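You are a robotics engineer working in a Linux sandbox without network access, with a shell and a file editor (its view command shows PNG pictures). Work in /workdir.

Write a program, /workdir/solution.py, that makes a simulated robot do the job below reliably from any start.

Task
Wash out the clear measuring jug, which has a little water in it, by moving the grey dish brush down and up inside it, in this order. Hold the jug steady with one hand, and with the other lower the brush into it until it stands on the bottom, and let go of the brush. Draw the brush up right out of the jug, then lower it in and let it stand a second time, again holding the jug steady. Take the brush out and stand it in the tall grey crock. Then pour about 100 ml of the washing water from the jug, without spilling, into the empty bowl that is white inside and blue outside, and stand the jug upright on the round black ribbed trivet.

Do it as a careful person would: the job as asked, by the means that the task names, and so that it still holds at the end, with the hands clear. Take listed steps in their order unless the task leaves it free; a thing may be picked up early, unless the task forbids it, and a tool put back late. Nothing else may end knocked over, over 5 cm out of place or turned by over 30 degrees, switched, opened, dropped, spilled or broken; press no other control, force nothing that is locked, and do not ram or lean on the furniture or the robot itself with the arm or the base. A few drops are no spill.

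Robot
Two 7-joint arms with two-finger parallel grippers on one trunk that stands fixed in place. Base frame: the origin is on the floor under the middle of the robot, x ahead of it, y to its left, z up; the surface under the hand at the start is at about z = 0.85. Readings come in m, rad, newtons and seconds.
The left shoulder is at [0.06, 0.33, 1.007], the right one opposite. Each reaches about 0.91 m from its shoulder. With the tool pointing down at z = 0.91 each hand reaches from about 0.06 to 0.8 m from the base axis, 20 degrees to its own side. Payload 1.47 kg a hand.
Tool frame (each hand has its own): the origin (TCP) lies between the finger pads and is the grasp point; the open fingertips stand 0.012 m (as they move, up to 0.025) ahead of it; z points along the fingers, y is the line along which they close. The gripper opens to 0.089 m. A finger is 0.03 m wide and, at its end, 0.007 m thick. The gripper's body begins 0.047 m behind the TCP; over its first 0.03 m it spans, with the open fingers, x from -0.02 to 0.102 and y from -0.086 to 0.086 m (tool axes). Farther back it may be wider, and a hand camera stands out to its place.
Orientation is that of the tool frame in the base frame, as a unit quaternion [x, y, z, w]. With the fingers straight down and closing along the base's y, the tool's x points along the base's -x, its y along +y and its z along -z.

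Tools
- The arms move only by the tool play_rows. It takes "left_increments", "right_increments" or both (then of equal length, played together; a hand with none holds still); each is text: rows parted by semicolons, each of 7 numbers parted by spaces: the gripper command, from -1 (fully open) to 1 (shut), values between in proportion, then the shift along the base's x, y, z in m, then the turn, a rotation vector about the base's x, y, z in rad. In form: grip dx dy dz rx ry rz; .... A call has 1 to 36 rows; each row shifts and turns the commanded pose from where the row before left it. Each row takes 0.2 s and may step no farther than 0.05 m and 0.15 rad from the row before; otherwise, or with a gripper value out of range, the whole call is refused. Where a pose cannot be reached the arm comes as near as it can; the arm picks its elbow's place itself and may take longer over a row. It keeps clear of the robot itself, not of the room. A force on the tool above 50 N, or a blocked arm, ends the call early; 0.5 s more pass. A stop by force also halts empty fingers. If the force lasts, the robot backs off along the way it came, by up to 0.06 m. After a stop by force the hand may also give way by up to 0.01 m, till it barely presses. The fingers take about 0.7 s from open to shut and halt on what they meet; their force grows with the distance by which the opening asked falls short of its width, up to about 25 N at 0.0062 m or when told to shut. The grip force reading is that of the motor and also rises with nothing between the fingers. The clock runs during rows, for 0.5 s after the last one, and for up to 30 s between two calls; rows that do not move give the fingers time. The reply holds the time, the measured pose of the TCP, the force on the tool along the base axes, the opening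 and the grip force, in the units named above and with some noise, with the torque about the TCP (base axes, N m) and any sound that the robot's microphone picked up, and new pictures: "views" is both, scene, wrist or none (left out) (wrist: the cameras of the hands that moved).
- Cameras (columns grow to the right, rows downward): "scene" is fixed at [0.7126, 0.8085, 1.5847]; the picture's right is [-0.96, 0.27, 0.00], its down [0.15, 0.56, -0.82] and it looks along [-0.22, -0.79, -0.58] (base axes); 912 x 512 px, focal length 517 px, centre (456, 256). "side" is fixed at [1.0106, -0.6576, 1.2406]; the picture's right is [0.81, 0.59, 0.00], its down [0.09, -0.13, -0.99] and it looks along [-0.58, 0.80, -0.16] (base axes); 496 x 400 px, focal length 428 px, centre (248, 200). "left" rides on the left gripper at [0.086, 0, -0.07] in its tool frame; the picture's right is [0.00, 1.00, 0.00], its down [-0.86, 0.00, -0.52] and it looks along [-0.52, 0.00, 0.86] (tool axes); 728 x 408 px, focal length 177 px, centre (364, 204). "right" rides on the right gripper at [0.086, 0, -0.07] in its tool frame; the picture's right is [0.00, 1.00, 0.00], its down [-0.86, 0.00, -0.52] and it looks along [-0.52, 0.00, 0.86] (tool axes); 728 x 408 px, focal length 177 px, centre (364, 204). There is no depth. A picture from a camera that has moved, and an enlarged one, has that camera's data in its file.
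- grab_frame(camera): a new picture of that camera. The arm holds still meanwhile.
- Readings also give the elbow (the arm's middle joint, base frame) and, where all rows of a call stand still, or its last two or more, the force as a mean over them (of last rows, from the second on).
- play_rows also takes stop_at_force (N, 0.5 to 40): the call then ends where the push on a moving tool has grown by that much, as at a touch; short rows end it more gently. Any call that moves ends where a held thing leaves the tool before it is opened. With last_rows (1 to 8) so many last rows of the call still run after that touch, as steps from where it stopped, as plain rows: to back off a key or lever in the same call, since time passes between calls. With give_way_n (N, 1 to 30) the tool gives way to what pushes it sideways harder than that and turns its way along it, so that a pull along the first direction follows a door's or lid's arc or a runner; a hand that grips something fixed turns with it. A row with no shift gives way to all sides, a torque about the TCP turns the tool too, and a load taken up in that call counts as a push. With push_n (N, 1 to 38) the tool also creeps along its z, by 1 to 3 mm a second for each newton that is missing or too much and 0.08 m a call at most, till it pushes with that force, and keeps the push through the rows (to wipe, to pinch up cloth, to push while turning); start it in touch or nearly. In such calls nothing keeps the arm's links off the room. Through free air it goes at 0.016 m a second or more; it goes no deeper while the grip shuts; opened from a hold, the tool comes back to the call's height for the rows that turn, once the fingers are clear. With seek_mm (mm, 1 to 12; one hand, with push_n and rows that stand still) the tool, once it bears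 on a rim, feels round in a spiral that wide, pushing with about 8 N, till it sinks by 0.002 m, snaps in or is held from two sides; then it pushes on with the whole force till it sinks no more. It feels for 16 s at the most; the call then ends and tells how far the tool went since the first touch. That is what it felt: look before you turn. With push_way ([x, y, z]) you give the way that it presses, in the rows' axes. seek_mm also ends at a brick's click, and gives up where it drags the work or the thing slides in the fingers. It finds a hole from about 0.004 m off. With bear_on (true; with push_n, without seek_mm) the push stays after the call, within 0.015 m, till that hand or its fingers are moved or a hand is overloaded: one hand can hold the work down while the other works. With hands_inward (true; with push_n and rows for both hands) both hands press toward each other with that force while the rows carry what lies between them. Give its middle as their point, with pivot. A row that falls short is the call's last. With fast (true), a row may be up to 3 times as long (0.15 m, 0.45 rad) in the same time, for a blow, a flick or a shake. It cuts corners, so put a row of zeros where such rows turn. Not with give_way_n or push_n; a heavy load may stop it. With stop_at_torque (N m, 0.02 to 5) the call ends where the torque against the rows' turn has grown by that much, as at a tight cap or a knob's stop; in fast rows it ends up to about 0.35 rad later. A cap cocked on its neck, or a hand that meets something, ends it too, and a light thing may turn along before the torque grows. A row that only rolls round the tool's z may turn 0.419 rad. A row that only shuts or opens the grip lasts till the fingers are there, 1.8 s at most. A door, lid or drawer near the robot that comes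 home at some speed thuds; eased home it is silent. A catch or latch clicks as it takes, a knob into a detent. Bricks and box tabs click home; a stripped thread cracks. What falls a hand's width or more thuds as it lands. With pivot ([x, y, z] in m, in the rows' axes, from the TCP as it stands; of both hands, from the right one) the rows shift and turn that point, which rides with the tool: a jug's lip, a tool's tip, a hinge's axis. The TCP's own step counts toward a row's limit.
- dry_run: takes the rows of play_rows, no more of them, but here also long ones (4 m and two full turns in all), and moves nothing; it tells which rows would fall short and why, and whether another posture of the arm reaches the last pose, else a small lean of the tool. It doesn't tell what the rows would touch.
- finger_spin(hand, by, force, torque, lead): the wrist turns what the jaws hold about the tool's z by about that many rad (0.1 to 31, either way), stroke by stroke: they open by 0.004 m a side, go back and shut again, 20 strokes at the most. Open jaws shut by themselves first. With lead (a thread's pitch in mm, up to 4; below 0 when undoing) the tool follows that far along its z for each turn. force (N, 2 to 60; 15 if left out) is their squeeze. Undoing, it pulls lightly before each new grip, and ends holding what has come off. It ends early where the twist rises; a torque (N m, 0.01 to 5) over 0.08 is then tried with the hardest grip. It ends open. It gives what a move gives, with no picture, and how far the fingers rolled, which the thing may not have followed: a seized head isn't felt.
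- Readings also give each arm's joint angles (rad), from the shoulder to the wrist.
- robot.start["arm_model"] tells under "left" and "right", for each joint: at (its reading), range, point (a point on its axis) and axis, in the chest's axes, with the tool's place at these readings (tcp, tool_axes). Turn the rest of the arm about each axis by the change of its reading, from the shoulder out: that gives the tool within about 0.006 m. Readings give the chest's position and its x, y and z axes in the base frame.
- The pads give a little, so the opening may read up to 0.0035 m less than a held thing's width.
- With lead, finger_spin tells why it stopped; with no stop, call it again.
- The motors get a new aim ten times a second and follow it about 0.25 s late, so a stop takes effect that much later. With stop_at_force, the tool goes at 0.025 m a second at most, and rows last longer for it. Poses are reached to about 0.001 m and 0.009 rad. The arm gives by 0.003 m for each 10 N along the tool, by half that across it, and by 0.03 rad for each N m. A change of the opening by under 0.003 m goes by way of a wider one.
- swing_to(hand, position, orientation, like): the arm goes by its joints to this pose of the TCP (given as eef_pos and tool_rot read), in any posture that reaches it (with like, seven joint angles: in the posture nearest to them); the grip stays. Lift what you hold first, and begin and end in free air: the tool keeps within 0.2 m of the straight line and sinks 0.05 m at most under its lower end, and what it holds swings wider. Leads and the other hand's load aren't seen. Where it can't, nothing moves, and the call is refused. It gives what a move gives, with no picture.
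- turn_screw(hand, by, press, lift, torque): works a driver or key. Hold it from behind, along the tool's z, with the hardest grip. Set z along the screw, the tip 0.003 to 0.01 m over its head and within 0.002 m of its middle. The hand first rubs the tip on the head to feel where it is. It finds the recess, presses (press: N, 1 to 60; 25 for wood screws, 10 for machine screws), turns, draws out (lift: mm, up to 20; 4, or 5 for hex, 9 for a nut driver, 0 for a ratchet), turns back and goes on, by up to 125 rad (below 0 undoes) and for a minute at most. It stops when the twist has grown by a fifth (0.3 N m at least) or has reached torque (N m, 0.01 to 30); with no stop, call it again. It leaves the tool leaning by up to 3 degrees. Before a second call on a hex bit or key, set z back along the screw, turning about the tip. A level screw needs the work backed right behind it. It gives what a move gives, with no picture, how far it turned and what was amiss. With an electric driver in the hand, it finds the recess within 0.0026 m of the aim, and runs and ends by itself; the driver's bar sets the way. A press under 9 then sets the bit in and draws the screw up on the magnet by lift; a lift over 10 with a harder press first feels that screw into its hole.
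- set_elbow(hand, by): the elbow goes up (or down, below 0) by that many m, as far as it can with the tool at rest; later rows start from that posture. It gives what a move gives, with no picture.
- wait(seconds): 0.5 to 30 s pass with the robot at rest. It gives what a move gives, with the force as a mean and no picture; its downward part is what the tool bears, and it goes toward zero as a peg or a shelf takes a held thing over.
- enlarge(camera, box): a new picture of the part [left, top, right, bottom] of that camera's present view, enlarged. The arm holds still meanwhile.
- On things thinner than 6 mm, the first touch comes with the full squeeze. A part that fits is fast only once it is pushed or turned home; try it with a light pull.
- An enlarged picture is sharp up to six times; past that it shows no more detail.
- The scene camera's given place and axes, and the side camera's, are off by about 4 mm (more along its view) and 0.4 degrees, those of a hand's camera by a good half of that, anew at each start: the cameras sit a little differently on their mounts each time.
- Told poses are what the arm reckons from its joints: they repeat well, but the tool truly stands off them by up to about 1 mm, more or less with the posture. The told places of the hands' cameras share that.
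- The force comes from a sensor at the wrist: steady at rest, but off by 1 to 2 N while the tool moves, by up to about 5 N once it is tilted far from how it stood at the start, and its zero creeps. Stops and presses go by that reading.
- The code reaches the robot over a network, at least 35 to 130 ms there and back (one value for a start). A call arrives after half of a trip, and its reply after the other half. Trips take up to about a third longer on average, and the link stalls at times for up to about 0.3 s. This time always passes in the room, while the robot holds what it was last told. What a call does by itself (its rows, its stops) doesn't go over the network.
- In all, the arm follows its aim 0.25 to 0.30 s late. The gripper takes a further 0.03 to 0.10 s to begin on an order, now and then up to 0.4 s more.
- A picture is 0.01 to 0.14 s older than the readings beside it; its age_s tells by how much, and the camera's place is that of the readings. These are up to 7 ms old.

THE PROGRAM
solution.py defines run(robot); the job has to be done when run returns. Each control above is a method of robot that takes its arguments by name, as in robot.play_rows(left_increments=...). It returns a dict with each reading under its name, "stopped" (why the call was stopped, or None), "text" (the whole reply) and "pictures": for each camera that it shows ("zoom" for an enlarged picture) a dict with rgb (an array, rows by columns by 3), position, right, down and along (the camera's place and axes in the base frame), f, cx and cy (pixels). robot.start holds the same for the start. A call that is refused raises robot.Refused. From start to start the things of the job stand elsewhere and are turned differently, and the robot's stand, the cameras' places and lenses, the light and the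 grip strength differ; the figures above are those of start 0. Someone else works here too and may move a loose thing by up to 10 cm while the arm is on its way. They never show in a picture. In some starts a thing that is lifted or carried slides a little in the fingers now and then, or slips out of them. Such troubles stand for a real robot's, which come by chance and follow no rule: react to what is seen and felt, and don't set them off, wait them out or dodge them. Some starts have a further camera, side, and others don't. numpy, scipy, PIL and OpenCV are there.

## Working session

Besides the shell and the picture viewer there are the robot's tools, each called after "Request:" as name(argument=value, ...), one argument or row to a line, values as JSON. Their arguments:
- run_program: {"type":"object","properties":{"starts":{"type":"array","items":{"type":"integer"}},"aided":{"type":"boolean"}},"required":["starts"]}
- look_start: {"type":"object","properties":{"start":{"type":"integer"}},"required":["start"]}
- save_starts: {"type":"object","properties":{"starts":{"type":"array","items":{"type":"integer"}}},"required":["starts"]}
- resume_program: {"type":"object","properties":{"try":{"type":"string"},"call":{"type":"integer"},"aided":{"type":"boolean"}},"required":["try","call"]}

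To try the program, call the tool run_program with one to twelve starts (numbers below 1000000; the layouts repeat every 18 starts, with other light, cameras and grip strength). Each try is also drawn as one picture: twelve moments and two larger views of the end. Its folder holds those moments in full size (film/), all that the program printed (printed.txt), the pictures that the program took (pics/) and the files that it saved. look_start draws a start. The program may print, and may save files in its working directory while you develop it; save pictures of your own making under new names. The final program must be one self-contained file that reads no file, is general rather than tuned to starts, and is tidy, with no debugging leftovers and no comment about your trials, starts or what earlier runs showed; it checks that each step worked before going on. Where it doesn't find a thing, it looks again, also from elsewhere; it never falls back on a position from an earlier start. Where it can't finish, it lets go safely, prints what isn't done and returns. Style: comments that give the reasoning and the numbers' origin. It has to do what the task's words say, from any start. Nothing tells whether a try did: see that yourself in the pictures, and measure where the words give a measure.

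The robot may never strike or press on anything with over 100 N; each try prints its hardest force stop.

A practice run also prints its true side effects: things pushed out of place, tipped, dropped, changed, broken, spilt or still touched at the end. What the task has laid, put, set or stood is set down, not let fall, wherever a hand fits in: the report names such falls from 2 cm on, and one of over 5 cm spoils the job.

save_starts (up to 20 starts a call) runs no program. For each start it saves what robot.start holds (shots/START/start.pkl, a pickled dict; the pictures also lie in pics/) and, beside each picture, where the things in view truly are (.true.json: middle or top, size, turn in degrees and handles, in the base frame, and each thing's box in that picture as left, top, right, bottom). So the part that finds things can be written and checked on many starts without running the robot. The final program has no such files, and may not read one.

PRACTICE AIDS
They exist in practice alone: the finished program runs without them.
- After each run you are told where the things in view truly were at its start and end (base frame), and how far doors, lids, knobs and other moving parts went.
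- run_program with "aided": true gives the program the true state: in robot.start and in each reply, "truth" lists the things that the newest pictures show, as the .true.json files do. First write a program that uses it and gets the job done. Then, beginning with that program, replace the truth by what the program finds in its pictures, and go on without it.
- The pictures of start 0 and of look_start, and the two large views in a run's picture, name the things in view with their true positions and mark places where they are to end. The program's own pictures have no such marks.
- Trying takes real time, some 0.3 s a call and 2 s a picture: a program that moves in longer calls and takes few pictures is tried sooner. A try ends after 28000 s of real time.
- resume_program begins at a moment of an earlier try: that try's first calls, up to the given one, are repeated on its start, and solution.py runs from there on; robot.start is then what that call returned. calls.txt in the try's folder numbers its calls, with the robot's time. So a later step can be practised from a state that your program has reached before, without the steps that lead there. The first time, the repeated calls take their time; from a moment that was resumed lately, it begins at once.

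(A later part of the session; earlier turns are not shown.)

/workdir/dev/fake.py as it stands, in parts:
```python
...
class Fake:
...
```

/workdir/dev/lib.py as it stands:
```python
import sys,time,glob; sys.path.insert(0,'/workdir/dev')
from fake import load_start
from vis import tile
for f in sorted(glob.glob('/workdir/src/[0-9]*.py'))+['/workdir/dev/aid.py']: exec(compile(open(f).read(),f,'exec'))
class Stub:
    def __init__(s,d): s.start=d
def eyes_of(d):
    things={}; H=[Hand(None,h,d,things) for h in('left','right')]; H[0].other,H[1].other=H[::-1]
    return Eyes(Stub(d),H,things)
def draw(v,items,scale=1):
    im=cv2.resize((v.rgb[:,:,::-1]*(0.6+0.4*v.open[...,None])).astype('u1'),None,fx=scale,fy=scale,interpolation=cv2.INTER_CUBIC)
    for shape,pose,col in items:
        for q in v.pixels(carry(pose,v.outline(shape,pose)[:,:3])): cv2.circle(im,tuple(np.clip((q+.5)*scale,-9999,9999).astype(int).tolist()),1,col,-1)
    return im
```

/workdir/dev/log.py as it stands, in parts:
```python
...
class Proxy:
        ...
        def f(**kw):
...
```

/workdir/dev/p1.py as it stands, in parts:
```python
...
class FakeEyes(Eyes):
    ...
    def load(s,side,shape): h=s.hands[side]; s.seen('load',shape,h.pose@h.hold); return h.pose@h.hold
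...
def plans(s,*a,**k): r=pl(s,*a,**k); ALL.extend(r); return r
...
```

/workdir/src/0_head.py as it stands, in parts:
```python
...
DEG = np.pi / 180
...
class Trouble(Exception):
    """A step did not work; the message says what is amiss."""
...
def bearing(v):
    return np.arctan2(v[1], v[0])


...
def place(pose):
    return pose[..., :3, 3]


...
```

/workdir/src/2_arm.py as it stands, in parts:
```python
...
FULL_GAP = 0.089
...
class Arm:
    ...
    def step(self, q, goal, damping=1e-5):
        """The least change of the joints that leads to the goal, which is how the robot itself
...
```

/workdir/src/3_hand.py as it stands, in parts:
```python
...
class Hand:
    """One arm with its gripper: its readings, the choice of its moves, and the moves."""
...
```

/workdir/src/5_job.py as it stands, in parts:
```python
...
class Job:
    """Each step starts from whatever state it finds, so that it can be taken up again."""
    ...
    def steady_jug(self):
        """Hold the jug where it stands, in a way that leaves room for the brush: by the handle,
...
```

View /workdir/runs/012_start43/film.png

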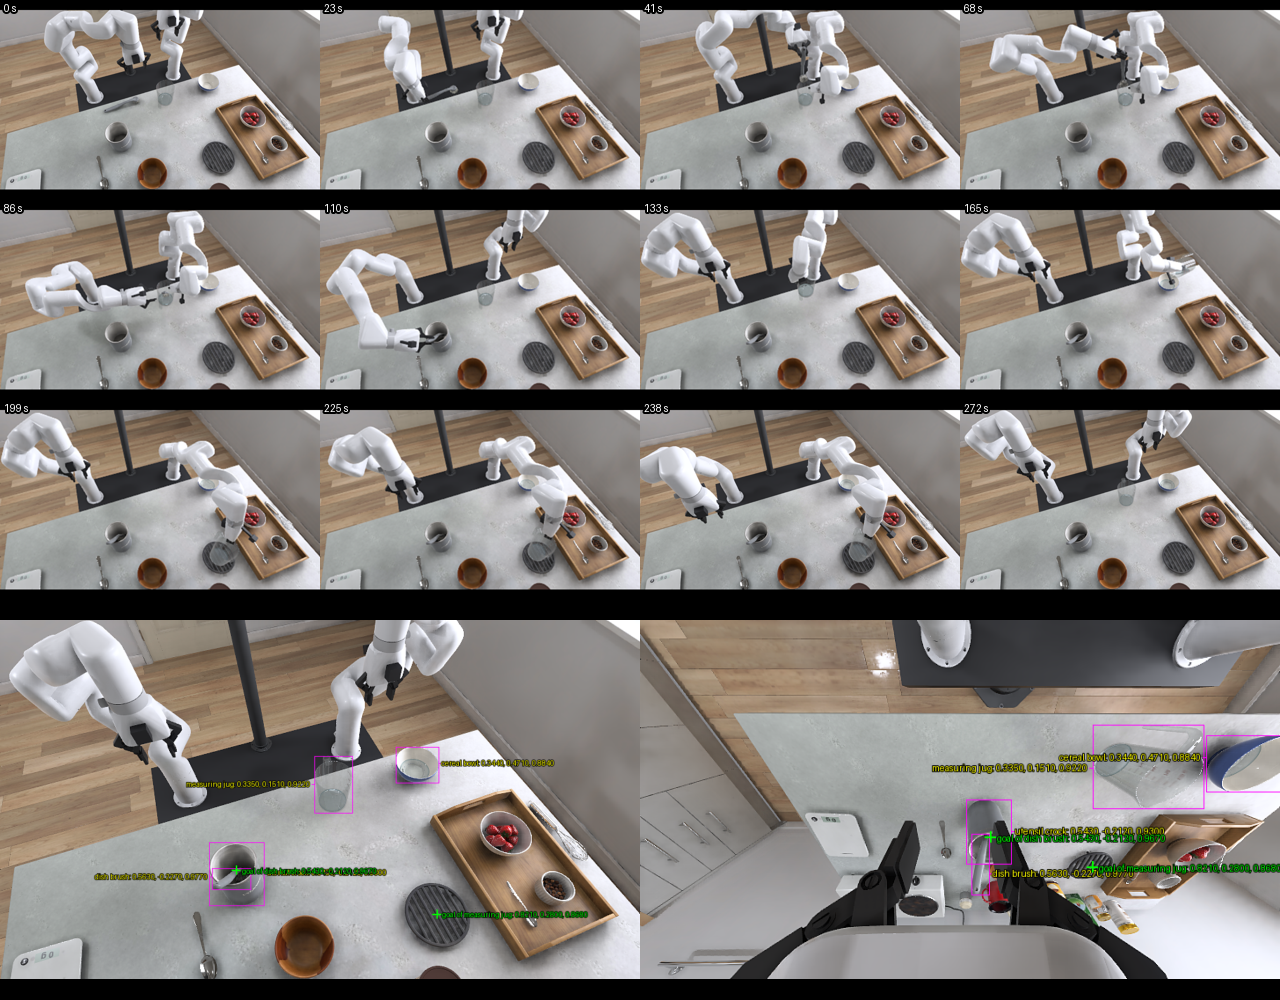

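```bash
cd /workdir/dev; export OMP_NUM_THREADS=1; cat > pw.py <<'E'
# pw.py RUN LOOK 'job.step(...)' : replay the planner (fake robot) from the state after a recorded look, with reasons
import sys,os; A=sys.argv[1:]; sys.argv=['x','0','0']
exec(open('/workdir/dev/p1.py').read())
D=pickle.load(open(glob.glob(f'/workdir/runs/*{A[0]}')[-1]+'/rec.pkl','rb')); r=D['rec'][int(A[1])]
d=dict(r['readings'],pictures=D['plain']); f=Fake(vars(lib),d); f.gap={h:d[h+'_finger_gap'] for h in f.gap}; job=Job(f); job.things.update(r['after']); f.T=dict(r['after'])
if r['name']=='standing_brush': job.things['brush']=r['out']
for h in job.hands: h.load,h.hold=r['loads'][h.name]; h.command=1-2*h.gap/FULL_GAP
try: exec(A[2])
except Trouble as t: print('TROUBLE',t)
print(*LOG)
E
WHY=reach_standing_brush python3 pw.py 012_start50 6 'job.reach_standing_brush("jug")'; WHY=reach_standing_brush python3 pw.py 012_start43 6 'job.reach_standing_brush("jug")'
```

```text
[('noik', 12), ((2, 'other arm', 14), 7), ((0, 'other arm', 5), 6), ((0, 'other arm', 11), 3), ((1, 'other arm', 7), 3), ((0, 'other arm', 4), 3), ((2, 'other arm', 7), 2), ((2, 'other arm', 8), 2), ((0, 'other arm', 8), 2), ((1, 'other arm', 5), 1), ((0, 'other arm', 0), 1), ((1, 'other arm', 12), 1), ((2, 'other arm', 13), 1), ((0, 'other arm', 12), 1), ((1, 'other arm', 14), 1), ((1, 'other arm', 11), 1), ((0, 'other arm', 10), 1)]
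TROUBLE the right hand cannot get to the brush
reach_st:
[('ok', 9), ((0, 'other arm', 5), 5), ((4, 'other arm', 11), 5), ((2, 'other arm', 6), 4), ((0, 'other arm', 3), 4), ((1, 'other arm', 7), 3), ((0, 'other arm', 11), 3), ((2, 'other arm', 11), 3), ((0, 'arm', 'crock', 15), 1), ((0, 'other arm', 0), 1), ((0, 'arm', 'counter', 7), 1), ((0, 'other arm', 10), 1), ((0, 'arm', 'crock', 13), 1), ((0, 'other arm', 4), 1), ((5, 'other arm', 10), 1), ((2, 'other arm', 5), 1), ((0, 'other arm', 9), 1), ((1, 'other arm', 11), 1), ((2, 'other arm', 14), 1), ((5, 'other arm', 9), 1)]
[('ok', 9), ((0, 'other arm', 5), 5), ((4, 'other arm', 11), 5), ((2, 'other arm', 6), 4), ((0, 'other arm', 3), 4), ((1, 'other arm', 7), 3), ((0, 'other arm', 11), 3), ((2, 'other arm', 11), 3), ((0, 'arm', 'crock', 15), 2), ((0, 'other arm', 0), 1), ((0, 'other arm', 10), 1), ((0, 'arm', 'crock', 13), 1), ((0, 'other arm', 4), 1), ((5, 'other arm', 10), 1), ((2, 'other arm', 5), 1), ((0, 'other arm', 9), 1), ((1, 'other arm', 11), 1), ((2, 'other arm', 14), 1), ((5, 'other arm', 9), 1)]
reach_st:25/2.6 reach_st:25/2.2
```

```bash
cd /workdir/dev; export OMP_NUM_THREADS=1; grep -h "put_brush_away>stand_brush>\(move\|touch\)" ../runs/012_*/log.txt | cut -c1-140 | awk '{print $1,$3,$11,$12,$13,$17}' | paste - - - | sed 's/put_brush_away>stand_brush>//g'
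cat > /tmp/t.py <<'E'
bg2=Hand.begin
def b2(s,ways,costs,gaps,near,switch=np.inf,sequel=None):
    if sequel and near==['jug']:
        for p in s.plans(ways,costs,gaps,near,switch):
            i=[k for k,x in enumerate(ways) if np.allclose(x,p.way)][0]
            print(i,'at %.0f'%(bearing(place(p.way[-1])-place(s.things['jug']))/DEG),'%.1f+%.1f'%(p.cost,sequel(p)),end=' | ')
        print(); raise Trouble('x')
    return bg2(s,ways,costs,gaps,near,switch)
Hand.begin=b2
job.steady_jug()
E
for s in 50 43 42; do python3 pw.py 012_start$s 3 "$(cat /tmp/t.py)"; done
```

```text
118.2 move [0.1, 0.3, -1.0] 	121.5 move [0.5, -0.2, -1.4] 	122.7 touch_down>move [0.6, 0.0, 0.0] 3
96.9 move [0.6, -2.9, 3.7] 	100.1 move [0.6, -1.6, 1.1] 	101.7 touch_down>move [0.3, -1.5, 1.6] 5
106.6 move [0.6, -0.1, 0.4] 	109.8 move [1.0, 0.3, 0.3] 	111.4 touch_down>move [1.4, 0.1, 1.6] 5
105.7 move [-0.9, 0.9, -1.8] 	109.4 move [-0.3, 0.4, -1.2] 	111.1 touch_down>move [-0.4, 0.7, 0.0] 6
167.4 move [0.4, -0.3, -0.4] 	170.8 move [-0.1, -0.1, -0.9] 	172.7 touch_down>move [0.0, -0.6, 0.3] 6
95.0 move [-0.5, 0.0, 0.5] 	98.2 move [0.1, 0.1, 0.2] 	99.9 touch_down>move [-0.2, 0.6, 0.7] 5
7 at -114 1.3+inf | 6 at -114 1.3+inf | 31 at -34 1.6+inf | 18 at 156 1.7+2.4 | 27 at -59 1.7+inf | 33 at 2 1.7+2.6 | 20 at -168 1.7+inf | 16 at 167 1.7+2.7 | 14 at 131 1.7+2.6 | 37 at 27 1.7+2.4 | 29 at -23 1.7+2.5 | 35 at -9 1.7+inf | 12 at 142 1.8+2.5 | 22 at -179 1.8+2.7 | 4 at -114 1.8+inf | 15 at 131 1.9+2.3 | 10 at 106 1.9+2.5 | 19 at 156 1.9+2.3 | 8 at 117 1.9+2.3 | 32 at 2 1.9+2.4 | 28 at -23 1.9+2.4 | 11 at 106 2.0+2.4 | 30 at -34 2.0+inf | 36 at 27 2.0+2.4 | 26 at -59 2.0+inf | 23 at -179 2.0+2.3 | 34 at -9 2.0+inf | 17 at 167 2.1+2.6 | 13 at 142 2.1+2.5 | 21 at -168 2.1+inf | 9 at 117 2.2+2.4 | 25 at -48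 2.3+2.4 | 24 at -48 2.5+2.3 | 
TROUBLE x

7 at -44 1.3+inf | 6 at -44 1.6+inf | 27 at 10 1.7+inf | 12 at -148 1.7+inf | 31 at 35 1.8+inf | 35 at 60 1.8+inf | 39 at 85 1.8+2.4 | 16 at -123 1.8+inf | 38 at 85 1.8+2.4 | 21 at -98 1.8+inf | 20 at -98 1.8+inf | 25 at 22 1.9+2.4 | 17 at -123 1.9+inf | 34 at 60 2.0+2.4 | 23 at -110 2.1+2.4 | 26 at 10 2.1+inf | 24 at 22 2.1+2.4 | 30 at 35 2.2+inf | 10 at 175 2.2+2.6 | 29 at 47 2.2+2.3 | 28 at 47 2.2+2.3 | 5 at -44 2.3+inf | 22 at -110 2.3+3.2 | 18 at -135 2.3+2.5 | 33 at 72 2.4+2.4 | 4 at -44 2.4+inf | 11 at 175 2.4+2.6 | 15 at -160 2.4+2.5 | 9 at -173 2.4+2.5 | 13 at -148 2.4+inf | 32 at 72 2.4+2.3 | 19 at -135 2.4+2.5 | 37 at 97 2.5+2.8 | 14 at -160 2.6+2.5 | 36 at 97 2.6+2.8 | 
TROUBLE x

38 at 121 1.6+2.7 | 36 at 132 1.7+2.4 | 19 at -99 1.7+2.7 | 32 at 107 1.8+2.5 | 15 at -124 1.8+2.4 | 39 at 121 1.9+2.2 | 28 at 82 1.9+2.6 | 25 at 57 1.9+2.4 | 10 at -149 1.9+2.5 | 18 at -99 2.0+inf | 11 at -149 2.0+2.4 | 14 at -124 2.0+3.2 | 23 at -74 2.0+inf | 37 at 132 2.0+2.4 | 33 at 107 2.0+2.5 | 29 at 82 2.1+2.7 | 24 at 57 2.1+2.3 | 22 at -74 2.3+inf | 34 at 96 2.7+2.3 | 35 at 96 2.9+2.2 | 
TROUBLE x
```

```bash
cd /workdir; grep -n "may_be" src/*.py; sed -n '/----- The jug held steady/,/----- Pouring/p' src/5_job.py
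```

```text
src/4_eyes.py:451:                if not self.may_be(name, views, pose @ rest):
src/4_eyes.py:475:    def may_be(self, name, views, pose):
    # ----- The jug held steady

    def open_for_jug(self, grasp):
        on_rim = norm((place(grasp) - place(self.things["jug"]))[:2]) < JUG_RIM + 0.01
        return OPEN_FOR_RIM if on_rim else OPEN_FOR_HANDLE

    def way_to_jug(self, grasp):
        pose = self.things["jug"] @ grasp
        return [backed(pose, BACK_OFF), pose]

    def close_in_on_jug(self, begin):
        hand = self.jug_hand
        way = self.approach(hand, "jug", begin)
        hand.set_gap(self.open_for_jug(way[1]))
        hand.move((way[0], STEADY), (way[1], GENTLE))
        return way

    def steady_jug(self):
        """Hold the jug where it stands, in a way that leaves room for the brush: by the handle,
        or by the rim if the handle points away or to the side that the brush comes from."""
        hand, other = self.jug_hand, self.brush_hand
        grasps, costs = zip(*(
            [(handle_grasp(pitch * DEG, side), 0.3 * (side < 0))
             for pitch in (20, 35, 50, 70) for side in (1, -1)]
            + [(rim_grasp(where * DEG, lean * DEG, side), 1)
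               for where in (-135, -110, -85, -60, 60, 85, 110, 135)
               for lean in (-45, 45) for side in (1, -1)]))

        def dipping(plan):
            twin = copy(other)
            twin.other = hand.after(plan, self.open_for_jug(plan.way[-1]) - 0.035)
            return least_cost(twin.plans(*self.ways_into("jug", twin)))

        def begin():
            # The hand with the brush waits 0.25 m to its own side of the jug.
            lack = 0.25 - other.side * (other.pose[1, 3] - self.things["jug"][1, 3])
            if lack > 0.03:
                ways = [[shift([x, other.side * lack, z]) @ other.pose]
                        for z in (0, 0.07, 0.14) for x in (0, -0.05, 0.05)]
                other.begin(ways, 0.1 * np.arange(len(ways)), [other.gap], ["side"])
            ways = [self.way_to_jug(grasp) for grasp in grasps]
            return hand.begin(ways, costs, [OPEN_FOR_RIM] * 2, ["jug"], sequel=dipping)

        self.eyes.locate("jug")
        self.close_in_on_jug(begin)
        hand.grip("jug")
        self.steadied = True

    def free_jug(self):
        self.steadied = False
        self.jug_hand.let_go(self.open_for_jug(self.jug_hand.pose))
        self.back_off(self.jug_hand)

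    # ----- The brush

    def find_brush(self):
        """Tells which hollow the brush stands in; None if it lies on the counter."""
        head = carry(self.things["brush"], HEAD_MIDDLE[None])[0]
        for hollow in HOLLOWS:
            if norm((head - place(self.things[hollow]))[:2]) < JUG_RIM:
                pose = self.eyes.standing_brush(hollow)
                if pose is not None:
                    self.things["brush"] = pose
                    return hollow
        self.eyes.locate("brush")
        return None

    def take_brush(self):
        hand = self.brush_hand
        if hand.load:
            return
        hollow, self.brush_seen_in = self.brush_seen_in or self.find_brush(), None
        hand.set_gap(OPEN_FOR_BRUSH)
        way = self.reach_standing_brush(hollow) if hollow else self.reach_lying_brush()
        hand.move((way[1], STEADY), (way[2], GENTLE))
        hand.take("brush")
        hand.way_out = way[-1]
        hand.move((way[3], GENTLE), *((pose, STEADY) for pose in way[4:]))
        hand.way_out = None

    def reach_lying_brush(self):
        hand = self.brush_hand
        # At 10 degrees the pads' edges lie along the rising handle, which gives the best hold.
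        slants = np.array([10, 20, 0, 30])

        def options(brush):
            roll = np.arctan2(-brush[2, 1], brush[2, 2])
            grasps = [brush_grasp(brush, slant * DEG, roll) for slant in slants]
            ways = [[raised(grasp, z) for z in (0.1, 0.03, 0, 0.02, 0.12)] for grasp in grasps]
            return (ways, abs(slants - 12) / 15, [OPEN_FOR_BRUSH] * 3 + [ON_BRUSH] * 2,
                    ["brush", "counter"], 2)

        def cost_after(change):
            twin = copy(hand)
            twin.things = {**self.things, "brush": self.things["brush"] @ change}
            return least_cost(twin.plans(*options(twin.things["brush"])))

        def begin():
            tail = carry(self.things["brush"], BRUSH_HOLE[None])[0]
            if hand.side * (tail[1] - hand.other.pose[1, 3]) < 0.3 and not self.steadied:
                self.park(hand.other, width=0.35 - hand.side * tail[1])
            return hand.begin(*options(self.things["brush"]))

        try:
            return self.approach(hand, "brush", begin)
        except NoWay:
            # Its tail is too close to something for the hand's camera: draw it out of there.
            grasps = [tool_pose(X * x + Z * 0.029, -Z, Y * side)
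                      for x in (-0.06, -0.02, 0.02) for side in (1, -1)]
            changes = [shift([x, y, 0]) for x, y in ((0.05, 0), (0.08, 0), (0.03, 0.06), (0.03, -0.06))]
            self.rearrange(hand, "brush", grasps, [(change, min(cost_after(change), 9) + 0.3 * k)
                                                   for k, change in enumerate(changes)], OPEN_FOR_BRUSH)
            return self.approach(hand, "brush", begin)

    def hanging(self, hollow, back, height, beside):
        """The brush upright with its lowest point at that height, and its back to that side. In
        the jug it gives way by up to 0.016 m to the knuckles of a hand that pinches the rim."""
        foot = place(self.things[hollow])[:2]
        away = foot - place(backed(beside.pose, 0.04))[:2]
        foot = foot + unit(away) * np.clip(0.095 - norm(away), 0, 0.016)
        return standing(foot, back, TABLE + height + 0.026) @ HANGING

    def reach_standing_brush(self, hollow):
        hand, (floor, _, top, _) = self.brush_hand, HOLLOWS[hollow]
        for _ in range(3):
            brush, before = self.things["brush"], hand.pose
            # Where its back faces once the brush has been set upright by the shortest turn.
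            frame = (brush @ inverse(HANGING))[:3, :3]
            back = np.arctan2(frame[1, 0] - frame[0, 1], frame[0, 0] + frame[1, 1])
            out = [raised(brush, 0.012), self.hanging(hollow, back, floor + 0.05, hand.other),
                   self.hanging(hollow, back, top + 0.06, hand.other)]
            ways, costs = [], []
            # The oval handle rolls in the fingers unless they close along one of its axes.
            for slant, roll, skew in itertools.product((10, 20, 30, 40), (-90, 0, 90, 180),
                                                       (-20, 0, 20)):
                grasp = brush_grasp(brush, slant * DEG, (roll + skew) * DEG)
                ways.append([backed(grasp, BACK_OFF), backed(grasp, 0.035), grasp,
                             *(pose @ inverse(brush) @ grasp for pose in out)])
                costs.append(abs(slant - 20) / 60 + abs(skew) / 25 + abs(roll) / 180)
            way = hand.begin(ways, costs, [OPEN_FOR_BRUSH] * 3 + [ON_BRUSH] * 3,
                             ["brush", hollow, "counter"], switch=2)
            if norm(place(hand.pose) - place(before)) < 0.05:
                break
            if self.find_brush() != hollow:
                raise Trouble(f"the brush is not in the {hollow}")
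        hand.way_out = way[0]
        return way

    def ways_into(self, hollow, hand):
        """The brush over the hollow, down inside, leaning against the rim, and the hand back off.
        With its bristles down (roll 180) the brush does not roll when it is let go."""
        floor, _, top, _ = HOLLOWS[hollow]
        ways, costs = [], []
        for roll, side in itertools.product((180, 150, 210, 90, 270), range(0, 360, 15)):
            rest = standing(place(self.things[hollow]), side * DEG) @ leaning_brush(hollow, roll * DEG)
            poses = [self.hanging(hollow, (side + roll) * DEG, z, hand.other)
                     for z in (top + 0.06, floor + 0.05)]
            way = [pose @ inverse(hand.hold) for pose in (*poses, raised(rest, 0.01), rest)]
            ways.append(way + [backed(way[-1], BACK_OFF)])
            # From the crock it must not lean over the jug, which is lifted next.
            room = norm((place(way[-1]) - place(self.things["jug"]))[:2])
            costs.append(abs(roll - 180) / 40 + (hollow == "crock") * 20 * max(0.22 - room, 0))
        return ways, costs, [ON_BRUSH] * 4 + [OPEN_FOR_BRUSH], [hollow, "counter"], 3

    def bring_brush_over(self, hollow):
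        return self.brush_hand.begin(*self.ways_into(hollow, self.brush_hand))

    def stand_brush(self, hollow):
        hand = self.brush_hand
        self.bring_brush_over(hollow)
        if hollow == "crock" and self.has_moved("crock"):
            self.bring_brush_over(hollow)
        self.has_slid(hand, brush_outline)
        way = self.bring_brush_over(hollow)
        hand.way_out = way[0]
        hand.move((way[1], STEADY))
        if hollow == "crock" and self.has_moved("crock"):
            raise Trouble("the crock is not round the brush")
        hand.move((way[2], GENTLE))
        if not hand.touch_down(0.035):
            raise Trouble(f"the brush did not meet the bottom of the {hollow}")
        hand.way_out = backed(hand.pose, BACK_OFF)
        hand.let_go(OPEN_FOR_BRUSH)
        self.back_off(hand)
        hand.call("wait", seconds=1)
        if self.find_brush() != hollow:
            raise Trouble(f"the brush does not stand in the {hollow}")
        self.brush_seen_in = hollow

    def wash(self):
        self.take_brush()
        if not self.steadied:
            self.steady_jug()
        self.stand_brush("jug")

    def put_brush_away(self):
        self.take_brush()
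        if self.steadied:
            self.free_jug()
            self.park(self.jug_hand)
        self.eyes.locate("crock")
        self.stand_brush("crock")

    # ----- Pouring
```

```bash
cd /workdir; ls; wc -l src/*.py
```

```text
__pycache__
dev
pics
runs
shots
solution.py
src
start0
view
  117 src/0_head.py
  150 src/1_things.py
  115 src/2_arm.py
  329 src/3_hand.py
  604 src/4_eyes.py
  491 src/5_job.py
 1806 total
```

```bash
cd /workdir; cat src/0_head.py src/1_things.py src/2_arm.py
```

```text
"""Wash the measuring jug with the dish brush, pour 100 ml off and stand the jug on the trivet.

The things are found by matching their outlines to the edges in the pictures, and are looked at
again from close by before each grasp and each placing. Every move is chosen from many
candidates by playing it through on a model of the arms. Lengths are in m, angles in rad, and a
pose is a 4 x 4 matrix in the base frame.
"""
import itertools
from collections import namedtuple
from contextlib import suppress
from copy import copy
from functools import lru_cache

import cv2
import numpy as np
from scipy.linalg import block_diag
from scipy.spatial.transform import Rotation

X, Y, Z = np.eye(3)
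DEG = np.pi / 180
TABLE = 0.85


class Trouble(Exception):
    """A step did not work; the message says what is amiss."""


class NoWay(Trouble):
    """None of the moves that were considered is within reach and clear of the things."""


# ---------------------------------------------------------------------------------------------
# Poses
# ---------------------------------------------------------------------------------------------

def norm(v):
    return np.linalg.norm(v, axis=-1)


def unit(v):
    return v / (norm(v)[..., None] + 1e-12)


def heading(angle):
    return np.stack([np.cos(angle), np.sin(angle), 0 * angle], -1)


def bearing(v):
    return np.arctan2(v[1], v[0])


def wrap(angle):
    return (angle + np.pi) % (2 * np.pi) - np.pi


def shift(v):
    v = np.asarray(v, float)
    pose = np.tile(np.eye(4), v.shape[:-1] + (1, 1))
    pose[..., :3, 3] = v
    return pose


def turn(rotation_vector):
    pose = shift(np.zeros_like(rotation_vector))
    pose[..., :3, :3] = Rotation.from_rotvec(rotation_vector).as_matrix()
    return pose


def standing(xy, yaw=0.0, z=TABLE):
    return shift([xy[0], xy[1], z]) @ turn(Z * yaw)


def upright(pose):
    return standing(place(pose), bearing(pose[:3, 0]))


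def tool_pose(position, along, closing):
    pose = shift(position)
    pose[:3, :3] = np.column_stack([np.cross(closing, along), closing, along])
    return pose


def place(pose):
    return pose[..., :3, 3]


def inverse(pose):
    return np.linalg.inv(pose)


def carry(pose, points):
    """Points (n, 3) given in the frame of one pose or of many, in the base frame."""
    return points @ pose[..., :3, :3].swapaxes(-1, -2) + pose[..., None, :3, 3]


def difference(a, b):
    """The shift and the rotation vector, in base axes, that lead from pose a to pose b."""
    rotation = b[..., :3, :3] @ a[..., :3, :3].swapaxes(-1, -2)
    return place(b) - place(a), Rotation.from_matrix(rotation).as_rotvec()


def between(a, b, stride, swing):
    """Poses on the straight way from a (left out) to b, at most stride m and swing rad apart."""
    move, rotation = difference(a, b)
    count = int(np.ceil(max(norm(move).max() / stride, norm(rotation).max() / swing, 1)))
    poses = []
    for part in np.arange(1, count + 1) / count:
        pose = turn(rotation * part) @ a
        pose[..., :3, 3] = place(a) + move * part
        poses.append(pose)
    return poses


def circle(radius, z, count):
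    return heading(np.arange(count) * 2 * np.pi / count) * radius + Z * z


# ---------------------------------------------------------------------------------------------
# The things' shapes, measured on enlarged pictures. A thing's frame has its origin on the
# counter under its middle and z up; x points to the jug's handle and to the brush's head.
# ---------------------------------------------------------------------------------------------

JUG_HEIGHT, JUG_RIM, JUG_FOOT = 0.145, 0.060, 0.0495
JUG_LIP = np.array([-0.072, 0, JUG_HEIGHT])
HANDLE_REACH = 0.095
CROCK_HEIGHT, CROCK_RIM = 0.160, 0.060
BOWL_HEIGHT, BOWL_RIM = 0.068, 0.074
# The inside of the bowl: heights, and the radii there.
BOWL_WALL = ((0.008, 0.0106, 0.0168, 0.023, 0.0284, 0.036), (0.028, 0.0332, 0.0414, 0.0485, 0.0532, 0.0583))
TRIVET_HEIGHT, TRIVET_RIM = 0.018, 0.089

# The hollows that the brush stands in: height and inner radius of the floor, then of the rim.
HOLLOWS = {"jug": (0.0045, 0.047, JUG_HEIGHT, 0.0575), "crock": (0.008, 0.052, CROCK_HEIGHT, 0.054)}

# Upright cylinders that hold each standing thing: x in its frame, radius, height.
COLUMNS = {
    "jug": [(0, JUG_RIM, JUG_HEIGHT), (-0.055, 0.017, JUG_HEIGHT), (0.07, 0.013, 0.137),
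            (0.088, 0.013, 0.137)],
    "crock": [(0, CROCK_RIM, CROCK_HEIGHT)],
    "bowl": [(0, BOWL_RIM, BOWL_HEIGHT)],
    "trivet": [(0, TRIVET_RIM, TRIVET_HEIGHT)]}

# Sections of the brush's handle: x, height of the middle, half width, half thickness.
BRUSH_SECTIONS = np.array([
    (-0.115, 0.0065, 0.011, 0.007), (-0.09, 0.008, 0.0125, 0.0075), (-0.06, 0.011, 0.0125, 0.008),
    (-0.03, 0.016, 0.0115, 0.0075), (0, 0.023, 0.009, 0.0065), (0.03, 0.029, 0.008, 0.0055),
    (0.06, 0.032, 0.009, 0.005), (0.08, 0.0315, 0.01, 0.005)])
BRUSH_HEAD = shift([0.096, 0, 0.028]) @ turn(Y * -12 * DEG)
HEAD_RADIUS, BRISTLE_RADIUS, BRISTLE_LENGTH = 0.021, 0.025, 0.024
BRUSH_HOLE = np.array([-0.1135, 0, 0.0065])
# As near to the brush's middle as leaves the 0.03 m wide fingers clear of the crock's rim.
BRUSH_GRIP = -0.078


def brush_section(x):
    return [np.interp(x, BRUSH_SECTIONS[:, 0], BRUSH_SECTIONS[:, k]) for k in (1, 2, 3)]


def brush_spine(x):
    return np.stack([x, 0 * x, brush_section(x)[0]], -1)


def brush_skin():
    """Points on the surface of the head with its bristles, and of the handle."""
    head = carry(BRUSH_HEAD, np.vstack([circle(HEAD_RADIUS, 0.005, 16),
                                        circle(BRISTLE_RADIUS, -BRISTLE_LENGTH, 16)]))
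    rings = []
    for x in np.arange(-0.12, 0.08, 0.003):
        z, width, thickness = brush_section(x)
        rings.append(circle(1, 0, 12)[:, [2, 0, 1]] * [0, width, thickness] + [x, 0, z])
    return head, np.vstack(rings)


HEAD_SKIN, HANDLE_SKIN = brush_skin()

# Balls (x, y, z, radius) round the things that are carried.
LOAD_BALLS = {
    "brush": np.vstack([np.c_[brush_spine(np.arange(-0.113, 0.08, 0.022)), np.full(9, 0.014)],
                        [0.098, 0, 0.018, 0.03]]),
    "jug": np.vstack([np.c_[circle(r - 0.012, z, 8), np.full(8, 0.016)]
                      for r, z in ((JUG_FOOT, 0.012), (JUG_RIM, 0.133))]
                     + [[0, 0, 0.07, 0.058], [*JUG_LIP, 0.003]]
                     + [[HANDLE_REACH - 0.003, 0, z, 0.013] for z in (0.037, 0.122)])}

# The brush as it hangs: the middle of the head at the origin, the grip straight above it, and
# its back towards +x.
HEAD_MIDDLE, GRIP_POINT = HEAD_SKIN.mean(0), brush_spine(np.array(BRUSH_GRIP))
HANGING = inverse(tool_pose(HEAD_MIDDLE, unit(GRIP_POINT - HEAD_MIDDLE), Y))


@lru_cache
def leaning_brush(hollow, roll):
    """The brush at rest in a hollow, leaning towards +x with its back rolled away from that side:
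    the head on the floor and at the far wall, the handle at the near rim, each with 2 mm of air,
    so that it has nowhere to fall when it is let go."""
    floor, low_radius, top, top_radius = HOLLOWS[hollow]

    def room(points):
        radius = np.interp(points[:, 2], [floor, top], [low_radius, top_radius]) - 0.002
        return np.sqrt(np.maximum(radius ** 2 - points[:, 1] ** 2, 0))

    for lean in np.arange(45, 0, -0.5) * DEG:
        pose = turn(Y * lean) @ turn(Z * roll) @ HANGING
        pose[2, 3] += floor + 0.002 - carry(pose, HEAD_SKIN)[:, 2].min()
        head = carry(pose, HEAD_SKIN)
        pose[0, 3] -= (head[:, 0] + room(head)).min()
        handle = carry(pose, HANDLE_SKIN)
        if (room(handle) > handle[:, 0])[handle[:, 2] < top].all():
            break
    return pose


def lying_brush(roll):
    """The brush rolled over on the counter, pitched so that its middle lies as low as it can."""
    poses = turn(np.outer(np.arange(-20, 20, 0.5) * DEG, Y)) @ turn(X * roll)
    poses[:, 2, 3] = -carry(poses, np.vstack([HEAD_SKIN, HANDLE_SKIN]))[..., 2].min(1)
    return poses[carry(poses, brush_spine(np.zeros(1)))[:, 0, 2].argmin()]


def brush_grasp(brush, slant, roll):
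    """The tool on the brush's handle, slanted towards the head, with the camera on the tail's
    side. It goes as deep as leaves the pads' lowest corner 1.5 mm above the counter."""
    pose = (brush @ shift(GRIP_POINT) @ turn(X * roll)
            @ tool_pose(np.zeros(3), X * np.sin(slant) - Z * np.cos(slant), Y))
    corners = np.array(list(itertools.product((-0.015, 0.015), (-0.035, 0.035), [fingertip(0.02)])))
    lack = TABLE + 0.0015 - carry(pose, corners)[:, 2].min()
    return backed(pose, max(0.01, lack / max(-pose[2, 2], 0.1)))


def handle_grasp(pitch, side=1):
    """The tool in the jug's frame, pointing at the jug and down by pitch, with the pads on the
    edges of the handle. With side 1 the camera is on top and looks into the jug."""
    along = -X * np.cos(pitch) - Z * np.sin(pitch)
    # A steep hand has to take the handle higher up, or its body would sit on the bend.
    steep = np.clip((pitch - 45 * DEG) / (45 * DEG), 0, 1)
    middle = np.array([HANDLE_REACH - 0.003 * steep, 0, 0.1 + 0.015 * steep])
    return tool_pose(middle - along * 0.006, along, Y * side)


def rim_grasp(where, lean, side):
    """The tool in the jug's frame, pinching the wall from above and leaning along the rim."""
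    along = Y * np.sin(lean) - Z * np.cos(lean)
    taper = np.arctan2(JUG_RIM - JUG_FOOT, JUG_HEIGHT)
    return (turn(Z * where) @ shift([JUG_RIM - 0.002, 0, JUG_HEIGHT]) @ turn(Y * taper)
            @ tool_pose(-Z * 0.009 - along * 0.008, along, X * side))


def backed(pose, distance):
    return pose @ shift(-Z * distance)


def raised(pose, height):
    return shift(Z * height) @ pose


def pouring(bowl, side, tilt):
    """The jug tilted over the bowl from that side. The lip stays 0.015 m short of the bowl's
    middle, where the stream lands, and as low as leaves the jug's foot 0.09 m above the counter."""
    height = np.interp(tilt / DEG, [0, 30, 60, 70, 80], [0.26, 0.23, 0.148, 0.122, 0.1])
    return standing(place(bowl), side) @ shift([0.015, 0, height]) @ turn(Y * -tilt) @ shift(-JUG_LIP)


def tilt_that_leaves(ml):
    """The jug's measured capacity when tilted. At 86 degrees its wall is level and it runs dry."""
    return np.interp(ml, [0, 20, 50, 84, 100, 120], [86, 82, 78, 74, 71, 68]) * DEG


# ---------------------------------------------------------------------------------------------
# Model of an arm
# ---------------------------------------------------------------------------------------------

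FULL_GAP = 0.089

# Balls that cover the links as the pictures show them: the number of the joint that carries
# the ball, its place from the shoulder with all joints at zero (arm straight up), its radius.
LINK_BALLS = np.array([
    (1, 0, 0, -0.18, 0.065), (1, 0, 0, -0.09, 0.065), (1, 0, 0, 0, 0.068),
    (2, 0, 0.065, 0, 0.06), (2, 0, 0.05, 0.09, 0.06), (2, 0, 0, 0.16, 0.06),
    (3, 0.02, 0, 0.23, 0.06), (3, 0.052, 0, 0.293, 0.06),
    (4, 0.052, 0.07, 0.293, 0.058), (4, 0, 0.045, 0.35, 0.058), (4, -0.025, 0, 0.41, 0.055),
    (5, -0.025, 0, 0.49, 0.055), (5, -0.025, -0.04, 0.56, 0.05), (5, -0.025, -0.055, 0.63, 0.048),
    (6, -0.025, 0, 0.636, 0.05), (6, -0.101, 0, 0.63, 0.052), (6, -0.101, 0, 0.68, 0.047),
    (7, -0.101, 0, 0.725, 0.052)])


def fingertip(gap):
    """How far the fingertips stand ahead of the TCP: they swing on links of 0.055 m, from the
    0.012 m given for the open hand to 0.025 m."""
    return np.sqrt(0.055 ** 2 - (gap / 2 - 0.009) ** 2) - 0.030


def hand_balls(gap):
    """Balls (x, y, z, radius) in the tool frame round the gripper at this opening."""
    tip, half = fingertip(gap), gap / 2
    balls = [(0.086, 0, -0.072, 0.022), (0.055, 0, -0.1, 0.018), (-0.04, 0, -0.095, 0.03)]
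    for side in (-1, 1):
        balls += [(0, side * 0.018, -0.12, 0.042), (0, side * 0.022, -0.08, 0.036),
                  (0, side * (half + 0.022), tip - 0.064, 0.022),
                  (0, side * (half + 0.006), tip - 0.032, 0.016)]
        balls += [(x, side * (half + 0.003), tip - 0.008, 0.009) for x in (-0.008, 0.008)]
    return np.array(balls)


def hand_hulls(gap):
    """The corners of fingers, knuckles, body and camera: closer than the balls, for what they
    hide in the pictures."""
    tip, half = fingertip(gap), gap / 2
    finger = [(half, tip + 0.002), (half + 0.01, tip + 0.002), (half, tip - 0.042),
              (half + 0.022, tip - 0.042)]
    knuckle = [(half + 0.004, tip - 0.036), (half + 0.02, tip - 0.036), (half + 0.04, tip - 0.055),
               (half + 0.04, tip - 0.07), (0.045, -0.1), (0.012, -0.08)]
    hulls = [[(x, side * y, z) for y, z in part for x in (-0.017, 0.017)]
             for part in (finger, knuckle) for side in (-1, 1)]
    hulls.append([(x, side * y, z) for y, z in ((0.03, -0.05), (0.055, -0.08), (0.055, -0.17))
                  for x in (-0.039, 0.039) for side in (-1, 1)])
    hulls.append(list(itertools.product((0.06, 0.105), (-0.02, 0.02), (-0.1, -0.055))))
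    return [np.array(hull) for hull in hulls]


class Arm:
    """Kinematics from robot.start["arm_model"], for many postures at once."""

    def __init__(self, model, chest):
        self.low, self.high = np.array(model["range"]).T
        # The arm is stretched at 0.4 rad of the elbow; the controller does not bend it further.
        self.low[3] = 0.55
        self.points = np.array(model["point"]) + chest
        self.axes = unit(np.array(model["axis"]))
        self.tool = shift(np.array(model["tcp"]) + chest)
        self.tool[:3, :3] = Rotation.from_matrix(np.array(model["tool_axes"]).T).as_matrix()
        _, self.tool, self.points, self.axes = self.links(-np.array(model["at"]))
        self.shoulder = self.points[0]

    def links(self, q):
        """How each link has moved from its zero, the tool's pose, the joints' places and axes."""
        moved, frames = np.eye(4), []
        for angle, point, axis in zip(np.moveaxis(q, -1, 0), self.points, self.axes):
            twist = np.zeros((4, 4))
            twist[:3, :3] = np.cross(np.eye(3), axis)
            twist[:3, 3] = np.cross(point, axis)
            angle = np.asarray(angle)[..., None, None]
            moved = moved @ (np.eye(4) + np.sin(angle) * twist
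                             + (1 - np.cos(angle)) * (twist @ twist))
            frames.append(moved)
        frames = np.stack(frames, -3)
        points = np.einsum("...kij,kj->...ki", frames[..., :3, :3], self.points) + place(frames)
        axes = np.einsum("...kij,kj->...ki", frames[..., :3, :3], self.axes)
        return frames, moved @ self.tool, points, axes

    def step(self, q, goal, damping=1e-5):
        """The least change of the joints that leads to the goal, which is how the robot itself
        follows rows, and the distance that was left."""
        _, tool, points, axes = self.links(q)
        r = goal[..., :3, :3] @ tool[..., :3, :3].swapaxes(-1, -2)
        sine = (r[..., [2, 0, 1], [1, 2, 0]] - r[..., [1, 2, 0], [2, 0, 1]]) / 2
        angle = np.arctan2(norm(sine), (np.einsum("...ii", r) - 1) / 2)
        error = np.concatenate([place(goal) - place(tool), unit(sine) * angle[..., None]], -1)
        rates = np.concatenate([np.cross(axes, place(tool)[..., None, :] - points), axes], -1)
        square = rates.swapaxes(-1, -2) @ rates + damping * np.eye(6)
        return (rates @ np.linalg.solve(square, error[..., None]))[..., 0], norm(error)

    def solve(self, q, goal):
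        """Postures that reach the goals from the guesses q, and which of them are usable."""
        for damping in np.geomspace(0.05, 1e-5, 18):
            change, error = self.step(q, goal, damping)
            q = q + change / np.maximum(1, norm(change))[..., None]
        middle = (self.low + self.high) / 2
        q = middle + wrap(q - middle)
        return q, (error < 0.002) & (self.slack(q) > 0)

    def slack(self, q):
        """How far the joint nearest to its end stands from it."""
        return np.minimum(q - self.low, self.high - q).min(-1)

    def link_balls(self, q):
        """The middles of the links' balls, and the tool's pose."""
        frames, tool, _, _ = self.links(q)
        frames = frames[..., LINK_BALLS[:, 0].astype(int) - 1, :, :]
        at_zero = LINK_BALLS[:, 1:4] + self.shoulder
        return np.einsum("...kij,kj->...ki", frames[..., :3, :3], at_zero) + place(frames), tool
```

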